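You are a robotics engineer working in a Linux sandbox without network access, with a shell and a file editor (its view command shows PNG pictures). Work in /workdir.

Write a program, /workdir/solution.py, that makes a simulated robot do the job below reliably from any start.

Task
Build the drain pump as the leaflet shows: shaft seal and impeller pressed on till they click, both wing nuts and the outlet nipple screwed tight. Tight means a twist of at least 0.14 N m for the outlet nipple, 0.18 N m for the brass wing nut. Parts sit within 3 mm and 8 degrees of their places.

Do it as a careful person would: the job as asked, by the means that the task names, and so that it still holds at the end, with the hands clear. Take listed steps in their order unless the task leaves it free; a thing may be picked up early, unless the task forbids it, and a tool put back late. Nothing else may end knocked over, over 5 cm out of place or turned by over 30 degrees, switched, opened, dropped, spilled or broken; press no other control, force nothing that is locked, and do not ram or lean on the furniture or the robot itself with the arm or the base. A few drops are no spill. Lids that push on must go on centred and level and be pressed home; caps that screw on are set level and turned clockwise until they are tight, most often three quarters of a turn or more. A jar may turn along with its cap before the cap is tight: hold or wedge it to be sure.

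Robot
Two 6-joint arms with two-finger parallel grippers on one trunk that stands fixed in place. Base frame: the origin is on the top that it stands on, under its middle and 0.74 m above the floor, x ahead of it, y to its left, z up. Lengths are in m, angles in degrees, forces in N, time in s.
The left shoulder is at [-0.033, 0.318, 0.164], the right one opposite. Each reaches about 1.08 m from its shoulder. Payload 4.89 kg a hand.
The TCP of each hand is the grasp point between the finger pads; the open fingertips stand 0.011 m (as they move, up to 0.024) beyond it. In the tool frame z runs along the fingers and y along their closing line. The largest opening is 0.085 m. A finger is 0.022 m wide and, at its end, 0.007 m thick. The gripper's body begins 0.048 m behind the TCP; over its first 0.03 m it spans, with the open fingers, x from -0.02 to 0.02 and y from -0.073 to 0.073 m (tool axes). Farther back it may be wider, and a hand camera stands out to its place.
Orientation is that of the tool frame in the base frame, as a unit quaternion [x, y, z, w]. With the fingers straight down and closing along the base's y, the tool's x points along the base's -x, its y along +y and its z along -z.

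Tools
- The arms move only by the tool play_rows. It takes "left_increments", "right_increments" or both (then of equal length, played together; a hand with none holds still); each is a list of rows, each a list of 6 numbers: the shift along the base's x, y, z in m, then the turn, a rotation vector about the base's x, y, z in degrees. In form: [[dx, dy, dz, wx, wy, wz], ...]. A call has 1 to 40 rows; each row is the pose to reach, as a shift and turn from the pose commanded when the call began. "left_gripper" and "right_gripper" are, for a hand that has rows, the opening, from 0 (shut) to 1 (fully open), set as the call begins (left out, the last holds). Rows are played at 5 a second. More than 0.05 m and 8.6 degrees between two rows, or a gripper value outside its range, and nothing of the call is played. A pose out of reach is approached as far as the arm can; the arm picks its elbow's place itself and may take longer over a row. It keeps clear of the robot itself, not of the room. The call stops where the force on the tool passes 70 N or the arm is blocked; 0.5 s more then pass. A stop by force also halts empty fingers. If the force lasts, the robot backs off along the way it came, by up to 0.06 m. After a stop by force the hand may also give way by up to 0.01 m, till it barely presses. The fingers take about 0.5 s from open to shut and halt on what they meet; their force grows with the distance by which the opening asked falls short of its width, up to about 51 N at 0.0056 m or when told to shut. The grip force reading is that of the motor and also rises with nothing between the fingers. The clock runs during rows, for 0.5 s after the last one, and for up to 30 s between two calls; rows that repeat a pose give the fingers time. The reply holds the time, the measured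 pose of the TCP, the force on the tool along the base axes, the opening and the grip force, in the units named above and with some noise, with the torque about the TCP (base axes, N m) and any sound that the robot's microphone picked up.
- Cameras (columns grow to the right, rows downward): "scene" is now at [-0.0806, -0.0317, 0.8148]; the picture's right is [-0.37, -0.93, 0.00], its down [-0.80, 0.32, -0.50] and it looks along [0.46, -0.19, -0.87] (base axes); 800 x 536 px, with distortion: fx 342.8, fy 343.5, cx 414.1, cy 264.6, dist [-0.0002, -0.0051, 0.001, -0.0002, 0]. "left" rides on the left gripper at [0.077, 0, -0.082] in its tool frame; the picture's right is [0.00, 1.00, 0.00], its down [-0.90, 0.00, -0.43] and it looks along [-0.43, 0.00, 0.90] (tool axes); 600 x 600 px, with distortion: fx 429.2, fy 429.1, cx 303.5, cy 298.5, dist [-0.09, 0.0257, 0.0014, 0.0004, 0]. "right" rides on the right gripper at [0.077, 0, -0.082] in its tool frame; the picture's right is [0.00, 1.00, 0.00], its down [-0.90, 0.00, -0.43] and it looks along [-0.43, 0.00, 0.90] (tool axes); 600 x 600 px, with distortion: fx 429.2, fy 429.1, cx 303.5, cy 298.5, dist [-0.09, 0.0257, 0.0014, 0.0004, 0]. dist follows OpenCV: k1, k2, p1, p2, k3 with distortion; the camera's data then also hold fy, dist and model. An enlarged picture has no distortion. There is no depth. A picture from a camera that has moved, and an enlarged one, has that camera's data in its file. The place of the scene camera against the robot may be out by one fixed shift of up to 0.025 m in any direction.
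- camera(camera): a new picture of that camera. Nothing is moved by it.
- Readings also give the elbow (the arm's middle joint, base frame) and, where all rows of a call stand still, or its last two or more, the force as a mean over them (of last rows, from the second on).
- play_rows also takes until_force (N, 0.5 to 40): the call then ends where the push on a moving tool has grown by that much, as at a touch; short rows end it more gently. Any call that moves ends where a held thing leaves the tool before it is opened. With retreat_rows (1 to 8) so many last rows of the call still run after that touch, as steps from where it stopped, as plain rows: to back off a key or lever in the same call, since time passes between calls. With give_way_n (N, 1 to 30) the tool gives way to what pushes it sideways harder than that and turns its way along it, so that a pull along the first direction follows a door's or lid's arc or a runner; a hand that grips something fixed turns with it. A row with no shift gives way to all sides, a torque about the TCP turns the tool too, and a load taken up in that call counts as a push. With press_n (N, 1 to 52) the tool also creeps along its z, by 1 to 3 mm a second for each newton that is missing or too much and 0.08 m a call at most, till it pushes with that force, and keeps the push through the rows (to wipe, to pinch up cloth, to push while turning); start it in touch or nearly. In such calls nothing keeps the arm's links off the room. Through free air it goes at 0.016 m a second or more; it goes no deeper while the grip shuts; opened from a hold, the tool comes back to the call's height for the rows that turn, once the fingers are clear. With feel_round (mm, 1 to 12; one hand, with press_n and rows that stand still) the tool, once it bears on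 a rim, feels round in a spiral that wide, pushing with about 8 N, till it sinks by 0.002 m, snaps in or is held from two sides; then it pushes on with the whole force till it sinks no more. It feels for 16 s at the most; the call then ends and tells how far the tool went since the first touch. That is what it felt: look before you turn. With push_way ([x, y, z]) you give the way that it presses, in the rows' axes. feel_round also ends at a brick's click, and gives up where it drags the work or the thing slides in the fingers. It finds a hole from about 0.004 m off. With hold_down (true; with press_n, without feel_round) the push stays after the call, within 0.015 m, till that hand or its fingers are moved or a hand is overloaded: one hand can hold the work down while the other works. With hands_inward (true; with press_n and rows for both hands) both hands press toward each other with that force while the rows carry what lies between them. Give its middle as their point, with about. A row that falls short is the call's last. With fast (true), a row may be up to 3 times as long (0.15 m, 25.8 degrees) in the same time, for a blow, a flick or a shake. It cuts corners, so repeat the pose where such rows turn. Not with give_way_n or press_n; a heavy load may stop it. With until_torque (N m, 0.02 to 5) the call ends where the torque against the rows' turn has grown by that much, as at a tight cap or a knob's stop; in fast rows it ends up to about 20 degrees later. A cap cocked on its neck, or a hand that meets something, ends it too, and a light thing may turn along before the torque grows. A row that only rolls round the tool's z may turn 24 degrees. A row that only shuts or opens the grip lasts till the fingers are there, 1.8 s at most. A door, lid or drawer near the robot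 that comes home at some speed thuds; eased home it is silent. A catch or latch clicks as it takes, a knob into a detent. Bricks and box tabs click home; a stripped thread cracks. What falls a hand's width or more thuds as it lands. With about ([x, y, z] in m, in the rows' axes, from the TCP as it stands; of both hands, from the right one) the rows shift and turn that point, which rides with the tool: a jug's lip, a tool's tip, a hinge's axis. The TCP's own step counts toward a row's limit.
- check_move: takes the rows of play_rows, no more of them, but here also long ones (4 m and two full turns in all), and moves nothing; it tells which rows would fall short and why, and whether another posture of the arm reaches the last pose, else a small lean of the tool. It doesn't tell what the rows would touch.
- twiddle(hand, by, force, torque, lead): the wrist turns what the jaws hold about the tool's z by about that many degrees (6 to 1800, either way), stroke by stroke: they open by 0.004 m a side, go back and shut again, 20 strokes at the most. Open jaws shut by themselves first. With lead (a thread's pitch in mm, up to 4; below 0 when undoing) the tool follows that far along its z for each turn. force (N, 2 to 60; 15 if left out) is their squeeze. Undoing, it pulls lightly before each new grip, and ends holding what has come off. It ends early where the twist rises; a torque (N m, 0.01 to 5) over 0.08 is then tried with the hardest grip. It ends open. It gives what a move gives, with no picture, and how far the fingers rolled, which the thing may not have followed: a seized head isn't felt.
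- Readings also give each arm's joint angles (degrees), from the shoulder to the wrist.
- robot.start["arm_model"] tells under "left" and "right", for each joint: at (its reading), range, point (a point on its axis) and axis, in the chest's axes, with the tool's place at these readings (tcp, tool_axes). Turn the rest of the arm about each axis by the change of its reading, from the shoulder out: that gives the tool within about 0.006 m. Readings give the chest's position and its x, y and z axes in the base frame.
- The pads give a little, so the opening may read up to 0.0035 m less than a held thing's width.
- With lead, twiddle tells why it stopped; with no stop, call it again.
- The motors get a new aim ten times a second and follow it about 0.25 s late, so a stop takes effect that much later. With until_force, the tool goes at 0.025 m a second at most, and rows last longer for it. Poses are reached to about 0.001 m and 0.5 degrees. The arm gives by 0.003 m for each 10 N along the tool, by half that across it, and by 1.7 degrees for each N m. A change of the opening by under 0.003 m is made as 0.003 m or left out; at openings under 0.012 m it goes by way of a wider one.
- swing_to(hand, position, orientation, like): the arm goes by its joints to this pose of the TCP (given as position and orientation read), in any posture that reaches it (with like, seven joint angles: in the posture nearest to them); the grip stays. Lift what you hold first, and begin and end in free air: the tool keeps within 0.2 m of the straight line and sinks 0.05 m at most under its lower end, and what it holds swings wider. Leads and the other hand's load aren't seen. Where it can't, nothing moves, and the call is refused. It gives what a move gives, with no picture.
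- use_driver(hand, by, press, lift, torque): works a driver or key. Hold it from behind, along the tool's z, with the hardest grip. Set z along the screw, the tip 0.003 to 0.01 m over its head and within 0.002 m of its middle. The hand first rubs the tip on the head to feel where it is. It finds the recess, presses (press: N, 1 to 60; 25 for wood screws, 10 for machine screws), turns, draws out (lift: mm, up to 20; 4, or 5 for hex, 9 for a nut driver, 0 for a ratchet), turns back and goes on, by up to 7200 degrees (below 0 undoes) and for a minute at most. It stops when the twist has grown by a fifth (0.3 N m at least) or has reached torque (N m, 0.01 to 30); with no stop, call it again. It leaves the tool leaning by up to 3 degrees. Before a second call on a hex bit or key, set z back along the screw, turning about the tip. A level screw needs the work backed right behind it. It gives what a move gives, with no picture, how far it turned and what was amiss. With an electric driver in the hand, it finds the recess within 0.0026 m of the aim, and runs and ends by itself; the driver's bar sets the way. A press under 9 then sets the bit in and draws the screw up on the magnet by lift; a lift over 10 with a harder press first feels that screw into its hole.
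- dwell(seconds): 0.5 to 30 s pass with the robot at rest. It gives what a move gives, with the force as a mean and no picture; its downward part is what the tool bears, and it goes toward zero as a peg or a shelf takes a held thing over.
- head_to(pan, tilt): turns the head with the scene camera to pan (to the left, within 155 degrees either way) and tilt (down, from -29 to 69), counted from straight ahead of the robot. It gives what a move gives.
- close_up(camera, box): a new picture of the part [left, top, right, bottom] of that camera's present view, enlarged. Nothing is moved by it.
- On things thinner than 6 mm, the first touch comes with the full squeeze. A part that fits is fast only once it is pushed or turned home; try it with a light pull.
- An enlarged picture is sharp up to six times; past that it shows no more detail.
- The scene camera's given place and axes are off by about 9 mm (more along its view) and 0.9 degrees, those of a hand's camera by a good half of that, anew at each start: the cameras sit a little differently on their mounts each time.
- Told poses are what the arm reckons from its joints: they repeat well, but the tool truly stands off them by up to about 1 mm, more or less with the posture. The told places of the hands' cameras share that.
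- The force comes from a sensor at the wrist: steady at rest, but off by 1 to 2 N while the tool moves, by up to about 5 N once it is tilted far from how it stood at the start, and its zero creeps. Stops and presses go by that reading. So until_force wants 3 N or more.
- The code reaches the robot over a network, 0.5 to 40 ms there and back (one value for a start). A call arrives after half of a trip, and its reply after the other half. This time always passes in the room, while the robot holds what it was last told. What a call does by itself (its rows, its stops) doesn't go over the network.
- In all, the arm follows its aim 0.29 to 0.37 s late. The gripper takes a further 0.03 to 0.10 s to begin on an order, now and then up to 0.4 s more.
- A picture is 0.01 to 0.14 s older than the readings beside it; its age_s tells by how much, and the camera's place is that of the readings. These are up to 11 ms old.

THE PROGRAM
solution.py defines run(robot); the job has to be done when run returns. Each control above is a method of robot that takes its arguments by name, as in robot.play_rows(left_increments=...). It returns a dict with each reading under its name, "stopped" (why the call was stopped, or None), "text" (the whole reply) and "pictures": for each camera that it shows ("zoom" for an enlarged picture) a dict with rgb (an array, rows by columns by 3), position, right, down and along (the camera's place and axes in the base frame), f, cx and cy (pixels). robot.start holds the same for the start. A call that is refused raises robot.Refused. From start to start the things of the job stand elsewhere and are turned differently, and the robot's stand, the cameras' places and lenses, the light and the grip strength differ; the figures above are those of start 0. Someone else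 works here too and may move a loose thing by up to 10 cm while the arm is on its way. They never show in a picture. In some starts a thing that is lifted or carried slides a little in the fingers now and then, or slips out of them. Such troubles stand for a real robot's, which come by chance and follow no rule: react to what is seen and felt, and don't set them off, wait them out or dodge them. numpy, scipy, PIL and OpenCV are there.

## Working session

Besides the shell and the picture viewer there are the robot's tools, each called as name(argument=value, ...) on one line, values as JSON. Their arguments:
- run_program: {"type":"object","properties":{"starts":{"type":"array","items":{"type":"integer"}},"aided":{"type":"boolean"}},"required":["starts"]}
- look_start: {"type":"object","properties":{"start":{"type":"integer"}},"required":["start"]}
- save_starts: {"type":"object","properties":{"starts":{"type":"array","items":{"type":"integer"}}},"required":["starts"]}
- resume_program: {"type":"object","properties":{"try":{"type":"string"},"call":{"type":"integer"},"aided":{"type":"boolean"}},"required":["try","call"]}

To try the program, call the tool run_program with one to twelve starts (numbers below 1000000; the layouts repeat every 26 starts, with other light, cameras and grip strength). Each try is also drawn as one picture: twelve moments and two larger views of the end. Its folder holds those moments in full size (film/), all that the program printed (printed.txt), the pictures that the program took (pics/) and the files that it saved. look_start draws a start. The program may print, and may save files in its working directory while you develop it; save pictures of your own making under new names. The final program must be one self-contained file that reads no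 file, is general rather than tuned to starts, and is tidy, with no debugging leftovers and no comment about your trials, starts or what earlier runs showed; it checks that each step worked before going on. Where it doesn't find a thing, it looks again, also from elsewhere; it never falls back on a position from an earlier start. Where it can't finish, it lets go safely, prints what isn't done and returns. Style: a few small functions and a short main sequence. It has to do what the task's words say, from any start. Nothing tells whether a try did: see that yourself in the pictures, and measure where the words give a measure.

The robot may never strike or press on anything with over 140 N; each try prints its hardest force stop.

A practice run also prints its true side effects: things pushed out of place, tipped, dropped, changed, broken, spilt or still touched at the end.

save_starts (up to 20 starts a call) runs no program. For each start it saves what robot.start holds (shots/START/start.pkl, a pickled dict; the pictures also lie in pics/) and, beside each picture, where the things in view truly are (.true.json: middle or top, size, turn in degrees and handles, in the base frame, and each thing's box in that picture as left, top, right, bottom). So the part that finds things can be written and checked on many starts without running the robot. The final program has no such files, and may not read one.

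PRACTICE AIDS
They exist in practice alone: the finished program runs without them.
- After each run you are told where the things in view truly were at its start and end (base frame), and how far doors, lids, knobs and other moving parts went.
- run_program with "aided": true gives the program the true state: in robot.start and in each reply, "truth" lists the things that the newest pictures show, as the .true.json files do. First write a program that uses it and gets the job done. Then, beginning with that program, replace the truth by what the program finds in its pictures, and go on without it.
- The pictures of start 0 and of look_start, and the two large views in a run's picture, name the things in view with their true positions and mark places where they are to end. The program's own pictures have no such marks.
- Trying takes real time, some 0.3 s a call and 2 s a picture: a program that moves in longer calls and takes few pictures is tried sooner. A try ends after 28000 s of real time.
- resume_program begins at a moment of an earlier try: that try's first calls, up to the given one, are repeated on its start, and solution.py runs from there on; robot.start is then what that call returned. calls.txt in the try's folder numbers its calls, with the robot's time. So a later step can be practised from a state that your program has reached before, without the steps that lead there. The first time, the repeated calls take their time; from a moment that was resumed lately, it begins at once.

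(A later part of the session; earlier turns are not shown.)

```bash
cd /workdir/runs/027_start7 && ls | head -20; grep -v "r:run_down" log.txt | cut -c1-190 | head -230
```

```text
calls.txt
film
film.png
log.txt
o001_cal.jpg
o002_board.jpg
o003_ring.jpg
o004_seal.jpg
o005_seal.jpg
o006_held.jpg
o007_held.jpg
o008_pump.jpg
o009_held.jpg
o010_pump.jpg
o011_pump.jpg
o012_ball.jpg
o013_impeller.jpg
o014_impeller.jpg
o015_held.jpg
o016_held.jpg
STEP 0 find the parts call 0 t=0 cpu=0
  r:recover #1 t=1 (389.2 -449.4 317.8 | -179.8 lean 0.2) w=85.1 g=0 F=[-0.1 -0.1  0.2] T=[ 0.01 -0.01  0.  ]  
  l:recover #2 t=2 (470.4 -60.5 285.7 | 180.0 lean 0.0) w=85.1 g=0 F=[0.1 0.2 0.1] T=[-0.02  0.01  0.  ]  
  r:wake    #3 t=4 (389.1 -449.5 389.8 | -179.9 lean 0.2) w=85.1 g=0 F=[ 0.1 -0.2 -0.5] T=[ 0.04  0.01 -0.01]  
  l:wake    #4 t=6 (470.2 -60.5 389.8 | 180.0 lean 0.0) w=85.1 g=0 F=[-0.7 -0.2 -0.2] T=[ 0.02 -0.1  -0.01]  
   inv leaflet (482.6 -134.6 0.0 | -40.9 lean 0.0) doubt 0.012 score 0.69
   inv board (146.7 -143.2 0.0 | -51.8 lean 0.0) doubt 0.012 score 0.64
   inv ring (108.1 -88.4 19.0 | 0.0 lean 0.0) doubt 0.012 score 0.71
   inv ball (222.4 -193.7 0.0 | -0.0 lean 0.0) doubt 0.012 score 0.79
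   inv seal (184.7 0.8 0.0 | -0.0 lean 0.0) doubt 0.012 score 0.71
   inv motor (341.3 -413.6 0.0 | 39.6 lean 0.0) doubt 0.012 score 0.58
   inv housing (511.9 -498.9 0.0 | -17.2 lean 0.0) doubt 0.012 score 0.58
   inv impeller (324.5 -286.0 0.0 | -1.8 lean 0.0) doubt 0.012 score 0.73
   inv nut (396.6 -641.5 0.0 | 114.4 lean 0.0) doubt 0.012 score 0.52
   inv nut (475.7 -377.9 0.0 | 158.0 lean 0.0) doubt 0.012 score 0.62
   inv nipple (365.0 -565.7 0.0 | 0.0 lean 0.0) doubt 0.012 score 0.57
  r:attempt #15 t=29 (191.1 -247.6 309.1 | -59.7 lean 0.1) w=85.1 g=0 F=[ 0.5  0.  -0.1] T=[0.01 0.08 0.02]  
STEP 1 stand the motor ready call 15 t=29 cpu=17
  r:recover #16 t=30 (191.1 -247.6 309.1 | -59.7 lean 0.1) w=85.1 g=0 F=[ 0.6 -0.1  0. ] T=[0.02 0.08 0.02]  
  l:recover #17 t=32 (470.2 -60.5 389.9 | 180.0 lean 0.0) w=85.1 g=0 F=[-0.6 -0.4 -0.2] T=[ 0.06 -0.08 -0.02]  
   align motor 4 views (348.0 -416.2 0.0 | 39.1 lean 0.0) share 0.93 o001_cal mount [ -3.65   5.72 -11.81  -0.73  -0.07  -0.04]
  r:attempt #27 t=47 (341.1 -404.5 158.5 | 90.1 lean 0.2) w=85.1 g=0 F=[ 0.7 -0.4  0.7] T=[0.06 0.09 0.01]  
STEP 2 put the seal on call 27 t=47 cpu=19
  r:recover #28 t=49 (341.7 -404.8 200.1 | 90.1 lean 0.2) w=85.1 g=0 F=[ 0.3 -0.2 -0.2] T=[0.01 0.05 0.  ]  
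  l:recover #29 t=50 (470.2 -60.5 389.9 | 180.0 lean 0.0) w=85.1 g=0 F=[-0.6 -0.1 -0.3] T=[ 0.01 -0.09 -0.02]  
   track board True (141.3 -128.5 0.0 | -54.2 lean 0.0) share 1.00 o002_board
   track ring True (100.0 -71.8 19.0 | 0.0 lean 0.0) share 0.98 o003_ring
   track seal True (181.9 23.2 0.0 | 0.0 lean 0.0) share 0.91 o004_seal
   track seal True (181.9 23.2 0.0 | 0.0 lean 0.0) share 0.80 o005_seal
  r:take    #37 t=64 (182.4 22.6 31.3 | -135.2 lean 0.3) w=33.9 g=0 F=[ 0.3 -0.3  0.3] T=[0.04 0.05 0.01]  
  r:take    #38 t=65 (182.1 24.2 28.1 | -135.2 lean 0.3) w=33.9 g=0 F=[ 0.2 -0.2  0.4] T=[0.04 0.02 0.  ]  
  r:grip    #39 t=66 (182.2 24.2 27.7 | -135.0 lean 0.5) w=19.5 g=1 F=[ 0.2 -0.4  0.3] T=[0.05 0.05 0.  ] stopped in row 3 (right hand): the held thing left the tool; the commanded pose is n
  r:take    #40 t=68 (182.2 24.6 77.9 | -135.0 lean 0.5) w=19.5 g=2 F=[ 0.1 -0.2 -0.5] T=[ 0.03  0.03 -0.01]  
   holds seal True (182.2 24.7 49.3 | 0.0 lean 0.0) share 0.78 o006_held hold (0.0 -0.1 28.6 | -135.0 lean 0.5)
   holds seal True (348.1 -415.9 126.3 | 39.2 lean 0.0) share 0.78 o007_held hold (-0.1 -0.2 28.7 | -135.0 lean 0.5)
   track motor True (347.9 -416.1 0.0 | 39.2 lean 0.0) share 0.91 o008_pump
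  r:line_up #47 t=76 (348.3 -416.0 129.8 | -95.8 lean 0.5) w=19.5 g=2 F=[ 0.2 -0.4  0.5] T=[0.07 0.03 0.02]  
   holds seal True (348.2 -415.7 101.0 | 39.2 lean 0.0) share 0.76 o009_held hold (-0.1 -0.3 28.8 | -135.0 lean 0.5)
   track motor True (347.9 -415.9 0.0 | 39.1 lean 0.0) share 0.93 o010_pump
  r:line_up #51 t=77 (348.2 -416.9 124.9 | -95.8 lean 0.5) w=19.5 g=2 F=[ 0.  -0.3  0.5] T=[0.05 0.   0.  ]  
  r:lower   #52 t=80 (348.0 -417.0 99.4 | -95.8 lean 0.5) w=18.9 g=0 F=[ 0.  -0.3  1.1] T=[0.03 0.   0.02] stopped in row 12 (right hand): the force on the tool changed by as much as was ask
  r:grip    #53 t=82 (348.0 -417.0 99.4 | -95.8 lean 0.5) w=33.6 g=0 F=[ 0.  -0.5  0.7] T=[0.08 0.   0.02]  
  r:release #54 t=84 (348.2 -417.1 149.3 | -95.8 lean 0.5) w=33.6 g=0 F=[ 0.1 -0.1 -0.4] T=[0.01 0.03 0.01]  
  r:attempt #55 t=85 (348.2 -417.0 149.2 | -95.8 lean 0.5) w=33.6 g=0 F=[ 0.4 -0.1 -0.5] T=[0.02 0.07 0.01]  
STEP 3 press the seal home call 55 t=85 cpu=20
  r:recover #56 t=86 (348.6 -416.6 200.3 | -95.8 lean 0.5) w=33.6 g=0 F=[ 0.6 -0.4 -0.5] T=[0.06 0.08 0.  ]  
  l:recover #57 t=88 (362.0 285.4 419.7 | 180.0 lean 0.0) w=85.1 g=0 F=[ 0.1 -0.4 -0.4] T=[ 0.05 -0.02 -0.01]  
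   track motor True (348.0 -415.9 0.0 | 39.0 lean 0.0) share 0.91 o011_pump
  r:press_hom #61 t=90 (348.4 -415.7 124.0 | -101.2 lean 0.2) w=9.6 g=0 F=[0.3 0.  0.3] T=[0.   0.06 0.  ]  
  r:press_hom #62 t=93 (349.1 -416.0 108.8 | -101.2 lean 0.2) w=9.6 g=0 F=[-0.2 -0.2  1. ] T=[ 0.03 -0.02  0.01] stopped in row 9 (right hand): the force on the tool changed by as much as wa
  r:press_hom #63 t=95 (349.7 -416.2 107.4 | -101.2 lean 0.2) w=9.6 g=1 F=[-1.   4.9 25.1] T=[0.11 0.3  0.04]  heard: snap
  r:press_hom #64 t=96 (348.6 -415.4 138.8 | -101.2 lean 0.2) w=9.3 g=0 F=[ 0.3  0.1 -0.5] T=[-0.02  0.04  0.01]  
  r:attempt #65 t=97 (348.7 -415.5 138.8 | -101.2 lean 0.2) w=9.3 g=0 F=[ 0.4  0.1 -0.4] T=[-0.01  0.07  0.  ]  
STEP 4 put the impeller on call 65 t=97 cpu=20
  r:recover #66 t=99 (348.6 -415.9 200.7 | -101.2 lean 0.2) w=9.3 g=0 F=[ 0.6 -0.3 -0.7] T=[ 0.05  0.11 -0.02]  
  l:recover #67 t=100 (362.0 285.4 419.7 | 179.9 lean 0.0) w=85.1 g=0 F=[ 0.2 -0.2 -0.6] T=[ 0.02  0.   -0.02]  
   track ball True (221.3 -181.9 0.0 | 5.0 lean 0.0) share 1.00 o012_ball
   track impeller True (324.0 -279.0 0.0 | -1.9 lean 0.0) share 0.86 o013_impeller
   track impeller True (324.0 -278.9 0.0 | -2.2 lean 0.0) share 0.65 o014_impeller
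  r:take    #73 t=107 (324.4 -279.3 26.3 | -32.0 lean 0.2) w=56.0 g=0 F=[0.3 0.  0.3] T=[-0.01  0.06  0.01]  
  r:take    #74 t=108 (323.4 -278.8 24.4 | -32.0 lean 0.5) w=56.0 g=0 F=[ 0.3 -0.1  0.5] T=[ 0.01  0.03 -0.01]  
  r:grip    #75 t=110 (323.3 -278.8 24.6 | -32.3 lean 0.4) w=41.6 g=40 F=[0.3 0.  0.2] T=[0.   0.05 0.  ]  
  r:take    #76 t=112 (323.3 -278.9 74.5 | -32.3 lean 0.4) w=41.6 g=39 F=[ 0.6  0.2 -0.8] T=[-0.03  0.08 -0.03]  
   holds impeller True (322.9 -279.1 49.8 | -2.1 lean 0.0) share 0.81 o015_held hold (0.4 0.2 24.7 | -30.2 lean 0.4)
   holds impeller True (348.4 -416.2 125.6 | -80.7 lean 0.0) share 0.86 o016_held hold (0.1 -0.1 24.8 | -30.3 lean 0.2)
   track motor True (347.9 -416.2 0.0 | 39.0 lean 0.0) share 0.91 o017_pump
  r:line_up #83 t=119 (347.6 -416.1 126.5 | -111.5 lean 0.2) w=41.6 g=40 F=[0.2 0.1 0.1] T=[0.   0.03 0.01]  
   holds impeller True (347.7 -415.6 101.6 | -81.2 lean 0.0) share 0.87 o018_held hold (0.4 -0.2 24.9 | -30.4 lean 0.2)
   track motor True (348.0 -415.7 0.0 | 39.0 lean 0.0) share 0.92 o019_pump
  r:line_up #87 t=120 (347.4 -416.2 121.4 | -111.5 lean 0.2) w=41.6 g=39 F=[ 0.3 -0.1  0.3] T=[0.02 0.04 0.01]  
  r:lower   #88 t=122 (348.2 -416.4 116.9 | -111.5 lean 0.2) w=41.6 g=39 F=[ 0.5  0.2 -0.3] T=[-0.03  0.07 -0.01] stopped in row 5 (right hand): the force on the tool changed by as much as w
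  r:sink    #89 t=127 (347.6 -415.4 109.4 | -111.5 lean 0.7) w=41.6 g=40 F=[0.5 0.2 0.5] T=[0.   0.06 0.  ] stopped in row 4 (right hand): it sank and bears again, or is held from two sides;
  r:sink    #90 t=128 (347.4 -415.4 112.4 | -111.6 lean 0.7) w=41.6 g=40 F=[ 0.5  0.2 -0.8] T=[-0.03  0.09 -0.01]  
  r:lower   #91 t=129 (347.6 -415.3 109.4 | -111.6 lean 0.7) w=41.6 g=39 F=[0.6 0.  0.5] T=[-0.01  0.05  0.  ] stopped in row 4 (right hand): the force on the tool changed by as much as was 
  r:grip    #92 t=131 (347.6 -415.3 109.3 | -111.6 lean 0.7) w=56.3 g=0 F=[0.5 0.1 0. ] T=[-0.01  0.06  0.01]  
  r:release #93 t=132 (347.2 -415.1 159.3 | -111.6 lean 0.7) w=56.3 g=0 F=[ 0.4  0.1 -1.2] T=[-0.02  0.07 -0.02]  
  r:attempt #94 t=133 (347.2 -415.1 159.3 | -111.6 lean 0.7) w=56.3 g=0 F=[ 0.4  0.2 -1.1] T=[-0.03  0.07 -0.01]  
STEP 5 press the impeller home call 94 t=133 cpu=21
  r:recover #95 t=135 (347.3 -414.2 199.9 | -111.6 lean 0.7) w=56.3 g=0 F=[ 0.6 -0.1 -1.1] T=[0.02 0.09 0.  ]  
  l:recover #96 t=136 (362.0 285.4 419.7 | 180.0 lean 0.0) w=85.1 g=0 F=[ 0.   0.  -0.5] T=[ 0.   -0.02 -0.01]  
   track motor True (347.9 -415.8 0.0 | 39.2 lean 0.0) share 0.92 o020_pump
  r:press_hom #100 t=139 (347.8 -416.2 126.3 | -110.9 lean 0.3) w=9.6 g=0 F=[ 0.6  0.  -0.1] T=[-0.01  0.09  0.01]  
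  r:press_hom #101 t=140 (348.0 -416.2 122.2 | -110.9 lean 0.3) w=9.6 g=0 F=[ 0.5 -0.2  0.9] T=[0.01 0.04 0.01] stopped in row 4 (right hand): the force on the tool changed by as much as was
  r:press_hom #102 t=142 (348.3 -416.2 120.8 | -110.9 lean 0.6) w=9.0 g=14 F=[-6.4  2.5 25.2] T=[ 0.12  0.22 -0.03]  heard: snap
  r:press_hom #103 t=143 (348.1 -416.2 149.4 | -110.9 lean 0.4) w=9.6 g=0 F=[ 0.3  0.  -0.4] T=[-0.01  0.04  0.01] stopped in row 3 (right hand): the held thing left the tool; the commanded 
  r:attempt #104 t=144 (348.1 -416.2 149.3 | -110.9 lean 0.5) w=9.6 g=0 F=[ 0.4 -0.1 -0.5] T=[0.01 0.04 0.01]  
STEP 6 lay the ring round the boss call 104 t=144 cpu=22
  r:recover #105 t=146 (348.1 -416.1 199.8 | -110.9 lean 0.5) w=9.6 g=0 F=[ 0.2  0.1 -0.7] T=[-0.02  0.03  0.  ]  
  l:recover #106 t=147 (362.0 285.4 419.7 | 180.0 lean 0.0) w=85.1 g=0 F=[-0.3 -0.1 -0.4] T=[ 0.02 -0.07 -0.01]  
   track ring True (100.1 -71.0 19.0 | 0.0 lean 0.0) share 0.76 o021_ring
   track ring True (100.1 -71.0 19.0 | -0.0 lean 0.0) share 0.64 o022_ring
  r:take    #112 t=155 (125.3 -64.4 46.0 | -75.0 lean 0.4) w=21.8 g=0 F=[0.3 0.1 0.6] T=[-0.03  0.03  0.01]  
  r:take    #113 t=156 (124.2 -64.0 43.9 | -75.0 lean 0.4) w=21.8 g=0 F=[0.3 0.  0.4] T=[-0.01  0.06  0.  ]  
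  r:grip    #114 t=157 (124.2 -64.0 44.0 | -74.5 lean 0.4) w=7.0 g=40 F=[-0.1  0.   0.5] T=[-0.02  0.   -0.01]  
  r:take    #115 t=159 (124.9 -64.1 93.5 | -74.5 lean 0.4) w=7.0 g=40 F=[ 0.1 -0.3 -0.5] T=[0.04 0.02 0.  ]  
   holds ring True (100.1 -70.4 67.9 | 0.5 lean 0.0) share 0.55 o023_held hold (24.9 6.1 25.6 | -75.0 lean 0.4)
   holds ring True (347.6 -416.5 125.5 | 114.4 lean 0.0) share 0.59 o024_held hold (24.9 5.9 25.7 | -75.0 lean 0.2)
   track motor True (348.0 -416.5 0.0 | 39.4 lean 0.0) share 0.89 o025_pump
  r:line_up #123 t=172 (331.8 -395.9 128.8 | 39.4 lean 0.3) w=6.7 g=40 F=[0.4 0.1 0.2] T=[-0.01  0.06  0.  ]  
   holds ring True (347.4 -416.1 103.3 | 114.4 lean 0.0) share 0.52 o026_held hold (24.9 5.8 25.5 | -75.0 lean 0.3)
   track motor True (347.9 -416.6 0.0 | 39.2 lean 0.0) share 0.87 o027_pump
  r:line_up #127 t=173 (333.0 -396.7 123.3 | 39.4 lean 0.3) w=6.7 g=39 F=[ 0.1 -0.1  0.4] T=[0.01 0.01 0.01]  
  r:grip    #128 t=174 (333.0 -396.7 123.3 | 39.4 lean 0.3) w=22.1 g=0 F=[0.2 0.  0.1] T=[-0.02  0.03  0.  ]  
  r:release #129 t=176 (332.4 -396.2 173.5 | 39.4 lean 0.3) w=22.1 g=0 F=[ 0.3 -0.1 -0.5] T=[ 0.    0.06 -0.02]  
   sits ring True (348.6 -416.7 67.2 | 39.2 lean 0.5) share 0.98 o028_sits
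  r:attempt #131 t=177 (332.5 -396.2 173.4 | 39.4 lean 0.3) w=22.1 g=0 F=[ 0.5 -0.1 -0.8] T=[ 0.    0.08 -0.02]  
STEP 7 put the housing on call 131 t=177 cpu=23
  r:recover #132 t=179 (332.5 -396.0 199.5 | 39.4 lean 0.3) w=22.1 g=0 F=[ 0.3  0.1 -0.8] T=[0.   0.04 0.  ]  
  l:recover #133 t=180 (362.0 285.4 419.7 | 180.0 lean 0.0) w=85.1 g=0 F=[0.  0.1 0. ] T=[-0.02 -0.02  0.  ]  
   track nut False (479.7 -376.1 0.0 | 157.2 lean 0.0) share 0.27 o029_nut
   track housing True (524.7 -505.3 0.0 | -17.8 lean 0.0) share 0.89 o030_housing
   track housing True (524.5 -505.2 0.0 | -17.7 lean 0.0) share 0.88 o031_housing
  r:take    #139 t=187 (524.5 -505.5 63.4 | 102.5 lean 0.4) w=46.1 g=0 F=[0.6 0.1 0.1] T=[-0.02  0.09 -0.01]  
  r:take    #140 t=188 (524.6 -505.2 59.6 | 102.5 lean 0.3) w=46.1 g=0 F=[0.1 0.4 0.1] T=[-0.05  0.01  0.01]  
  r:grip    #141 t=190 (524.6 -505.2 59.7 | 102.3 lean 0.3) w=30.1 g=40 F=[0.2 0.6 0.4] T=[-0.05  0.08  0.02]  
  r:take    #142 t=192 (524.5 -505.0 110.4 | 102.3 lean 0.4) w=30.1 g=40 F=[ 0.6 -0.2 -1.5] T=[ 0.03  0.09 -0.02]  
   holds housing True (524.3 -504.6 51.0 | -17.8 lean 0.0) share 0.82 o032_held hold (0.3 -0.3 59.4 | 120.1 lean 0.4)
   holds housing True (348.6 -417.7 125.9 | 39.1 lean 0.0) share 0.88 o033_held hold (0.3 -0.0 59.1 | 120.1 lean 0.5)
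   track motor True (348.1 -416.4 0.0 | 39.3 lean 0.0) share 0.93 o034_pump
  r:line_up #149 t=197 (348.1 -416.2 178.3 | 159.3 lean 0.4) w=30.1 g=40 F=[-0.1  0.3 -1. ] T=[-0.05  0.    0.01]  
   holds housing True (348.0 -415.8 119.4 | 39.1 lean 0.0) share 0.80 o035_held hold (-0.2 -0.3 58.9 | 120.2 lean 0.4)
   track motor True (348.0 -416.0 0.0 | 39.3 lean 0.0) share 0.94 o036_pump
  r:line_up #153 t=199 (348.0 -416.1 172.5 | 159.3 lean 0.5) w=30.1 g=40 F=[ 0.4  0.4 -0.3] T=[-0.04  0.07  0.02]  
  r:lower   #154 t=203 (348.4 -416.0 130.9 | 159.3 lean 0.4) w=30.1 g=40 F=[0.9 0.4 0.8] T=[-0.07  0.08  0.  ] stopped in row 20 (right hand): the force on the tool changed by as much as was
  r:grip    #155 t=205 (348.4 -416.0 130.9 | 159.3 lean 0.4) w=46.1 g=0 F=[0.6 0.3 0.2] T=[-0.07  0.06  0.  ]  
  r:release #156 t=207 (348.6 -415.9 181.1 | 159.3 lean 0.4) w=46.1 g=0 F=[ 0.5  0.3 -0.5] T=[-0.05  0.05  0.01]  
  r:attempt #157 t=208 (348.6 -415.9 181.0 | 159.3 lean 0.4) w=46.1 g=0 F=[ 0.2  0.5 -0.7] T=[-0.07  0.02  0.  ]  
STEP 8 start the first wing nut call 157 t=208 cpu=24
  r:recover #158 t=209 (348.7 -416.0 199.4 | 159.3 lean 0.4) w=46.1 g=0 F=[ 0.4  0.2 -0.4] T=[-0.04  0.06  0.  ]  
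  l:recover #159 t=210 (362.0 285.4 419.7 | 180.0 lean 0.0) w=85.1 g=0 F=[ 0.3 -0.3 -0.4] T=[0.04 0.02 0.  ]  
   track nut True (474.3 -370.7 0.0 | 158.5 lean 0.0) share 0.89 o037_nut
   track nut True (474.2 -370.7 0.0 | 158.5 lean 0.0) share 0.71 o038_nut
  r:take    #166 t=221 (473.9 -370.7 29.2 | -21.3 lean 0.1) w=28.2 g=0 F=[0.4 0.4 0.6] T=[-0.07  0.05 -0.01]  
  r:take    #167 t=222 (474.1 -370.5 26.3 | -21.3 lean 0.1) w=28.2 g=0 F=[0.4 0.4 0.7] T=[-0.06  0.07  0.01]  
  r:grip    #168 t=223 (474.1 -370.5 26.3 | -21.3 lean 0.1) w=14.7 g=40 F=[0.8 0.3 1. ] T=[-0.03  0.11  0.01]  
  r:take    #169 t=225 (474.3 -370.6 76.5 | -21.3 lean 0.4) w=14.7 g=40 F=[ 0.6  0.2 -0.7] T=[-0.04  0.1  -0.02]  
   holds nut True (473.9 -370.6 50.4 | 157.8 lean 0.0) share 0.88 o039_held hold (-0.4 -0.2 26.1 | -179.2 lean 0.4)
   holds nut True (307.0 -448.4 143.4 | 119.8 lean 0.0) share 0.89 o040_held hold (-0.8 -0.2 26.1 | -179.9 lean 0.4)
   track motor True (348.1 -415.8 0.0 | 39.2 lean 0.0) share 0.89 o041_pump
  r:line_up #176 t=231 (308.0 -449.6 145.2 | -60.6 lean 0.4) w=14.7 g=39 F=[0.6 0.  0.4] T=[-0.02  0.08  0.02]  
   holds nut True (307.5 -448.8 118.7 | 119.3 lean 0.0) share 0.86 o042_held hold (-0.9 -0.0 26.5 | -179.8 lean 0.4)
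   track motor True (348.2 -415.9 0.0 | 39.4 lean 0.0) share 0.83 o043_pump
  r:line_up #180 t=233 (308.9 -449.6 140.0 | -60.6 lean 0.4) w=14.7 g=40 F=[0.4 0.3 0.1] T=[-0.04  0.06  0.  ]  
  r:upward_fo #181 t=234 (308.9 -449.7 140.1 | -60.6 lean 0.4) w=14.7 g=40 F=[0.6 0.3 0. ] T=[-0.04  0.08  0.01]  
  r:lower   #182 t=235 (307.9 -450.7 135.0 | -60.6 lean 0.4) w=14.7 g=40 F=[-1.2 -1.1 -0.5] T=[-0.08  0.12  0.  ] stopped in row 4 (right hand): the force on the tool changed by as much as w
  r:start_thr #183 t=244 (307.4 -449.5 134.0 | -10.6 lean 0.6) w=14.1 g=40 F=[-6.4 -0.2  7.3] T=[-0.04  0.29  0.01]  
  r:start_thr #184 t=245 (308.2 -449.2 134.7 | -10.4 lean 0.5) w=14.1 g=40 F=[-1.6  0.2 -5.1] T=[-0.15  0.18  0.02]  
  r:upward_fo #185 t=246 (308.3 -449.3 134.9 | -10.4 lean 0.5) w=14.1 g=40 F=[-1.2  0.2 -5.1] T=[-0.1   0.18  0.01]  
  r:start_thr #186 t=247 (307.9 -449.6 134.4 | -10.6 lean 0.2) w=14.1 g=40 F=[-2.8 -1.  -1.8] T=[-0.04  0.12  0.01]  
  r:grip    #187 t=249 (308.3 -450.0 134.7 | -10.6 lean 0.3) w=28.2 g=0 F=[0.6 0.5 0.2] T=[-0.09  0.09  0.  ]  
  r:release #188 t=251 (309.2 -449.1 185.4 | -10.6 lean 0.3) w=28.2 g=0 F=[ 0.6  0.2 -0.6] T=[-0.03  0.07 -0.01]  
  r:attempt #189 t=252 (309.2 -449.1 185.3 | -10.6 lean 0.3) w=28.2 g=0 F=[ 0.6  0.  -0.5] T=[-0.01  0.08 -0.01]  
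STEP 9 run the first wing nut down call 189 t=252 cpu=26
  r:recover #190 t=253 (309.2 -449.0 199.6 | -10.6 lean 0.3) w=28.2 g=0 F=[ 0.9  0.6 -0.3] T=[-0.09  0.12  0.01]  
  l:recover #191 t=254 (362.0 285.4 419.7 | 179.9 lean 0.0) w=85.1 g=0 F=[ 0.  -0.2 -0.6] T=[ 0.02 -0.03 -0.01]  
   track motor True (348.3 -416.8 0.0 | 39.8 lean 0.0) share 0.87 o044_pump
   track nut True (308.0 -450.2 107.8 | 179.6 lean 0.0) share 0.61 o045_nut
  r:get_round #197 t=264 (308.1 -450.5 136.5 | 179.7 lean 0.1) w=40.0 g=0 F=[0.5 0.2 0.1] T=[-0.04  0.07  0.  ]  
  r:get_round #198 t=265 (308.1 -450.6 133.4 | 179.7 lean 0.1) w=40.0 g=0 F=[0.3 0.4 0.4] T=[-0.06  0.04  0.01]  
  r:grip    #216 t=327 (307.0 -451.3 129.3 | 58.9 lean 0.6) w=40.0 g=0 F=[1.1 0.4 0.4] T=[-0.07  0.16  0.  ]  
  r:attempt #218 t=330 (308.2 -450.5 179.8 | 58.9 lean 0.3) w=40.0 g=0 F=[0.4 0.5 0. ] T=[-0.08  0.05 -0.01]  
STEP 10 start the second wing nut call 218 t=330 cpu=26
  r:recover #219 t=331 (308.4 -450.8 199.7 | 58.9 lean 0.3) w=40.0 g=0 F=[ 0.8  0.2 -0.2] T=[-0.04  0.1  -0.03]  
  l:recover #220 t=332 (362.0 285.4 419.7 | 180.0 lean 0.0) w=85.1 g=0 F=[-0.1 -0.2 -0.4] T=[ 0.03 -0.03 -0.01]  
   track nipple True (373.4 -571.7 0.0 | 18.3 lean 0.0) share 0.99 o046_nipple
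   track nut True (406.3 -650.1 0.0 | 129.9 lean 0.0) share 0.82 o047_nut
   track nut True (406.1 -650.2 0.0 | 130.0 lean 0.0) share 0.76 o048_nut
  r:take    #226 t=339 (406.3 -650.2 29.1 | 129.9 lean 0.1) w=28.2 g=0 F=[0.8 0.4 0.3] T=[-0.06  0.11  0.  ]  
  r:take    #227 t=340 (406.1 -649.9 25.8 | 130.5 lean 0.3) w=28.2 g=0 F=[0.6 0.2 0.8] T=[-0.04  0.07  0.  ]  
  r:grip    #228 t=341 (406.1 -650.0 25.9 | 130.5 lean 0.3) w=14.7 g=40 F=[0.6 0.1 0.7] T=[-0.05  0.09  0.  ]  
  r:take    #229 t=343 (406.0 -649.8 76.4 | 130.5 lean 0.3) w=14.7 g=40 F=[ 0.6  0.3 -0.5] T=[-0.06  0.09 -0.01]  
   holds nut True (406.3 -649.8 50.4 | 130.9 lean 0.0) share 0.78 o049_held hold (0.2 0.2 26.0 | -0.5 lean 0.3)
   holds nut True (388.6 -382.6 143.5 | -41.2 lean 0.0) share 0.75 o050_held hold (0.1 0.2 26.3 | 0.6 lean 0.6)
   track motor True (346.8 -417.5 0.0 | 39.9 lean 0.0) share 0.85 o051_pump
  r:line_up #237 t=354 (387.0 -383.8 145.3 | -39.6 lean 0.5) w=14.7 g=40 F=[0.7 0.3 0.6] T=[-0.04  0.11  0.  ]  
   holds nut True (386.9 -383.9 118.9 | -40.1 lean 0.0) share 0.75 o052_held hold (-0.0 0.1 26.4 | 0.4 lean 0.5)
   track motor True (346.7 -417.4 0.0 | 40.0 lean 0.0) share 0.80 o053_pump
  r:line_up #241 t=356 (387.0 -383.9 140.1 | -39.6 lean 0.5) w=14.7 g=40 F=[0.7 0.5 0.3] T=[-0.07  0.1   0.01]  
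  r:upward_fo #242 t=357 (387.0 -383.9 140.2 | -39.6 lean 0.5) w=14.7 g=39 F=[0.5 0.2 0.3] T=[-0.03  0.07  0.  ]  
  r:lower   #243 t=358 (386.9 -383.8 134.8 | -39.6 lean 0.4) w=14.7 g=40 F=[0.7 0.4 0.9] T=[-0.06  0.13  0.01] stopped in row 5 (right hand): the force on the tool changed by as much as was 
  r:start_thr #244 t=367 (387.0 -384.2 134.1 | 10.6 lean 0.3) w=14.7 g=40 F=[-1.7  1.   9.2] T=[-0.05  0.13  0.03]  
  r:start_thr #245 t=368 (387.0 -384.2 134.2 | 10.6 lean 0.3) w=14.7 g=39 F=[ 1.4 -0.1 -5.1] T=[-0.08  0.05  0.03]  
  r:upward_fo #246 t=369 (387.0 -384.2 134.2 | 10.6 lean 0.3) w=14.7 g=40 F=[ 1.   0.1 -5.7] T=[-0.08  0.09  0.03]  
  r:start_thr #247 t=370 (387.0 -384.2 134.2 | 10.6 lean 0.3) w=14.7 g=40 F=[0.5 0.5 0.2] T=[-0.07  0.12  0.03]  
  r:grip    #248 t=372 (387.0 -384.2 134.1 | 10.6 lean 0.3) w=27.5 g=0 F=[0.7 0.2 0.8] T=[-0.04  0.1   0.  ]  
  r:release #249 t=374 (386.4 -384.0 184.2 | 10.6 lean 0.3) w=28.2 g=0 F=[ 0.3  0.2 -0.2] T=[-0.04  0.06  0.  ]  
  r:attempt #250 t=374 (386.4 -384.0 184.2 | 10.6 lean 0.3) w=28.2 g=0 F=[0.2 0.3 0. ] T=[-0.04  0.04  0.  ]  
STEP 11 run the second wing nut down call 250 t=374 cpu=28
  r:recover #251 t=376 (386.4 -383.8 199.9 | 10.6 lean 0.3) w=28.2 g=0 F=[ 0.8  0.2 -0.4] T=[-0.04  0.12 -0.01]  
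  l:recover #252 t=377 (362.0 285.4 419.7 | 180.0 lean 0.0) w=85.1 g=0 F=[-0.2 -0.4 -0.6] T=[ 0.06 -0.05 -0.01]  
   track motor True (347.5 -417.3 0.0 | 40.1 lean 0.0) share 0.89 o054_pump
   track nut True (387.7 -383.7 108.2 | -169.3 lean 0.0) share 0.76 o055_nut
  r:get_round #258 t=386 (387.8 -383.8 136.8 | -169.2 lean 0.3) w=39.7 g=0 F=[0.4 0.3 0.9] T=[-0.06  0.04  0.01]  
  r:get_round #259 t=388 (387.7 -383.9 135.0 | -169.2 lean 0.3) w=39.7 g=0 F=[0.6 0.5 0.7] T=[-0.08  0.1   0.  ]  
  r:grip    #277 t=447 (387.4 -383.5 130.0 | 70.5 lean 0.3) w=39.7 g=0 F=[0.6 0.  0.2] T=[0.   0.09 0.  ]  
  r:attempt #279 t=450 (387.2 -383.5 180.3 | 70.5 lean 0.3) w=40.0 g=0 F=[ 0.1  0.2 -0.2] T=[-0.03  0.04 -0.01]  
STEP 12 tighten the wing nuts call 279 t=450 cpu=28
  r:recover #280 t=451 (387.4 -383.5 199.9 | 70.5 lean 0.3) w=40.0 g=0 F=[ 0.2  0.6 -0.3] T=[-0.07  0.04 -0.03]  
  l:recover #281 t=452 (362.0 285.4 419.7 | 180.0 lean 0.0) w=85.1 g=0 F=[-0.1  0.1 -0.6] T=[-0.02 -0.04  0.  ]  
   track motor True (347.6 -416.5 0.0 | 40.2 lean 0.0) share 0.86 o056_pump
   track nut True (387.7 -382.7 103.2 | -95.0 lean 0.0) share 0.59 o057_nut
  r:get_round #287 t=462 (387.7 -383.0 132.3 | -94.8 lean 0.3) w=39.7 g=0 F=[0.3 0.2 0.9] T=[-0.03  0.04  0.  ]  
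  r:get_round #288 t=463 (386.8 -382.5 129.2 | -94.8 lean 0.3) w=39.7 g=0 F=[0.2 0.1 0.8] T=[-0.02  0.03  0.  ]  
  r:upward_fo #289 t=464 (386.8 -382.5 129.3 | -94.8 lean 0.3) w=39.7 g=0 F=[0.2 0.  0.5] T=[-0.01  0.02  0.01]  
  r:grip    #290 t=466 (387.5 -382.2 129.3 | -94.8 lean 0.3) w=14.4 g=40 F=[2.5 0.9 1.2] T=[-0.06 -0.06  0.02]  
  r:tighten #291 t=467 (387.6 -382.2 129.3 | -94.8 lean 0.3) w=14.4 g=40 F=[-2.7  1.2 14.5] T=[-0.03  0.04  0.03]  
  r:tighten #292 t=468 (387.6 -382.2 129.3 | -100.8 lean 0.3) w=14.4 g=40 F=[-2.8  1.4 14.5] T=[-0.02  0.09  0.02]  
  r:tighten #293 t=470 (387.9 -382.4 129.2 | -130.9 lean 0.2) w=14.4 g=40 F=[-3.1  1.7 14.6] T=[-0.06  0.13  0.03]  
  r:tighten #294 t=472 (387.9 -382.6 129.1 | -160.9 lean 0.5) w=14.4 g=40 F=[ 0.4 -0.5 13.9] T=[0.02 0.03 0.02]  
  r:tighten #295 t=474 (387.9 -383.0 129.0 | 169.2 lean 0.3) w=14.4 g=40 F=[ 0.4  0.3 13.2] T=[-0.06  0.02  0.02]  
  r:tighten #296 t=476 (387.7 -383.1 128.8 | 139.1 lean 0.5) w=14.4 g=40 F=[-1.2 -2.6 13.4] T=[-0.06  0.06  0.03]  
  r:tighten #297 t=477 (387.4 -383.0 128.8 | 139.8 lean 0.4) w=14.1 g=40 F=[ 2.7 -3.1  0.4] T=[-0.14  0.03  0.03]  
  r:grip    #298 t=479 (387.4 -382.9 128.8 | 139.8 lean 0.4) w=40.0 g=0 F=[0.3 0.5 0.4] T=[-0.08  0.06  0.  ]  
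  r:tighten #299 t=480 (387.3 -383.0 178.4 | 139.8 lean 0.2) w=40.0 g=0 F=[0.  0.6 0.3] T=[-0.08  0.02 -0.02]  
   track motor True (348.2 -416.5 0.0 | 40.2 lean 0.0) share 0.88 o058_pump
   track nut True (308.2 -450.4 104.0 | -111.4 lean 0.0) share 0.57 o059_nut
  r:get_round #305 t=488 (308.6 -450.5 133.9 | -111.6 lean 0.3) w=40.0 g=0 F=[0.2 0.5 0.7] T=[-0.08  0.02  0.01]  
  r:get_round #306 t=489 (308.4 -450.4 129.6 | -111.6 lean 0.3) w=40.0 g=0 F=[0.1 0.4 1.2] T=[-0.05  0.03  0.02]  
  r:upward_fo #307 t=490 (308.4 -450.4 129.7 | -111.6 lean 0.3) w=40.0 g=0 F=[0.1 0.5 1.2] T=[-0.07  0.02  0.01]  
  r:grip    #308 t=492 (307.7 -450.4 129.4 | -111.1 lean 0.2) w=14.4 g=40 F=[1.  0.2 1. ] T=[ 0.    0.15 -0.02]  
  r:tighten #309 t=493 (307.7 -450.4 129.4 | -111.1 lean 0.2) w=14.4 g=40 F=[-3.2  2.8 15.1] T=[ 0.    0.12 -0.02]  
  r:tighten #310 t=495 (307.6 -450.5 129.0 | -117.3 lean 0.1) w=14.1 g=40 F=[-3.4  1.9 14. ] T=[ 0.06  0.09 -0.02]  
  r:tighten #311 t=497 (307.6 -450.5 128.9 | -147.1 lean 0.2) w=14.1 g=40 F=[-3.1  2.8 14.8] T=[-0.03  0.13  0.01]  
  r:tighten #312 t=498 (307.7 -450.4 129.1 | -177.3 lean 0.3) w=14.1 g=40 F=[-2.2  2.3 12.3] T=[-0.05  0.09  0.  ]  
  r:tighten #313 t=500 (307.7 -450.3 129.0 | 152.8 lean 0.2) w=14.1 g=40 F=[-2.5  2.  12.3] T=[-0.02  0.06  0.03]  
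  r:tighten #314 t=502 (307.9 -450.3 128.9 | 122.8 lean 0.3) w=14.1 g=40 F=[-2.2  2.3 12.1] T=[-0.11  0.    0.  ]  
  r:tighten #315 t=504 (307.9 -450.3 128.9 | 123.7 lean 0.3) w=14.1 g=40 F=[ 0.7 -0.1  0.4] T=[-0.08  0.03  0.05]  
  r:grip    #316 t=506 (308.0 -450.4 129.7 | 123.7 lean 0.3) w=40.0 g=0 F=[0.5 0.1 0.4] T=[-0.02  0.07  0.01]  
  r:tighten #317 t=508 (307.7 -450.0 179.6 | 123.7 lean 0.3) w=40.0 g=0 F=[ 0.1  0.4 -0.2] T=[-0.06  0.02 -0.02]  
   track motor True (347.4 -416.8 0.0 | 40.2 lean 0.0) share 0.87 o060_pump
```

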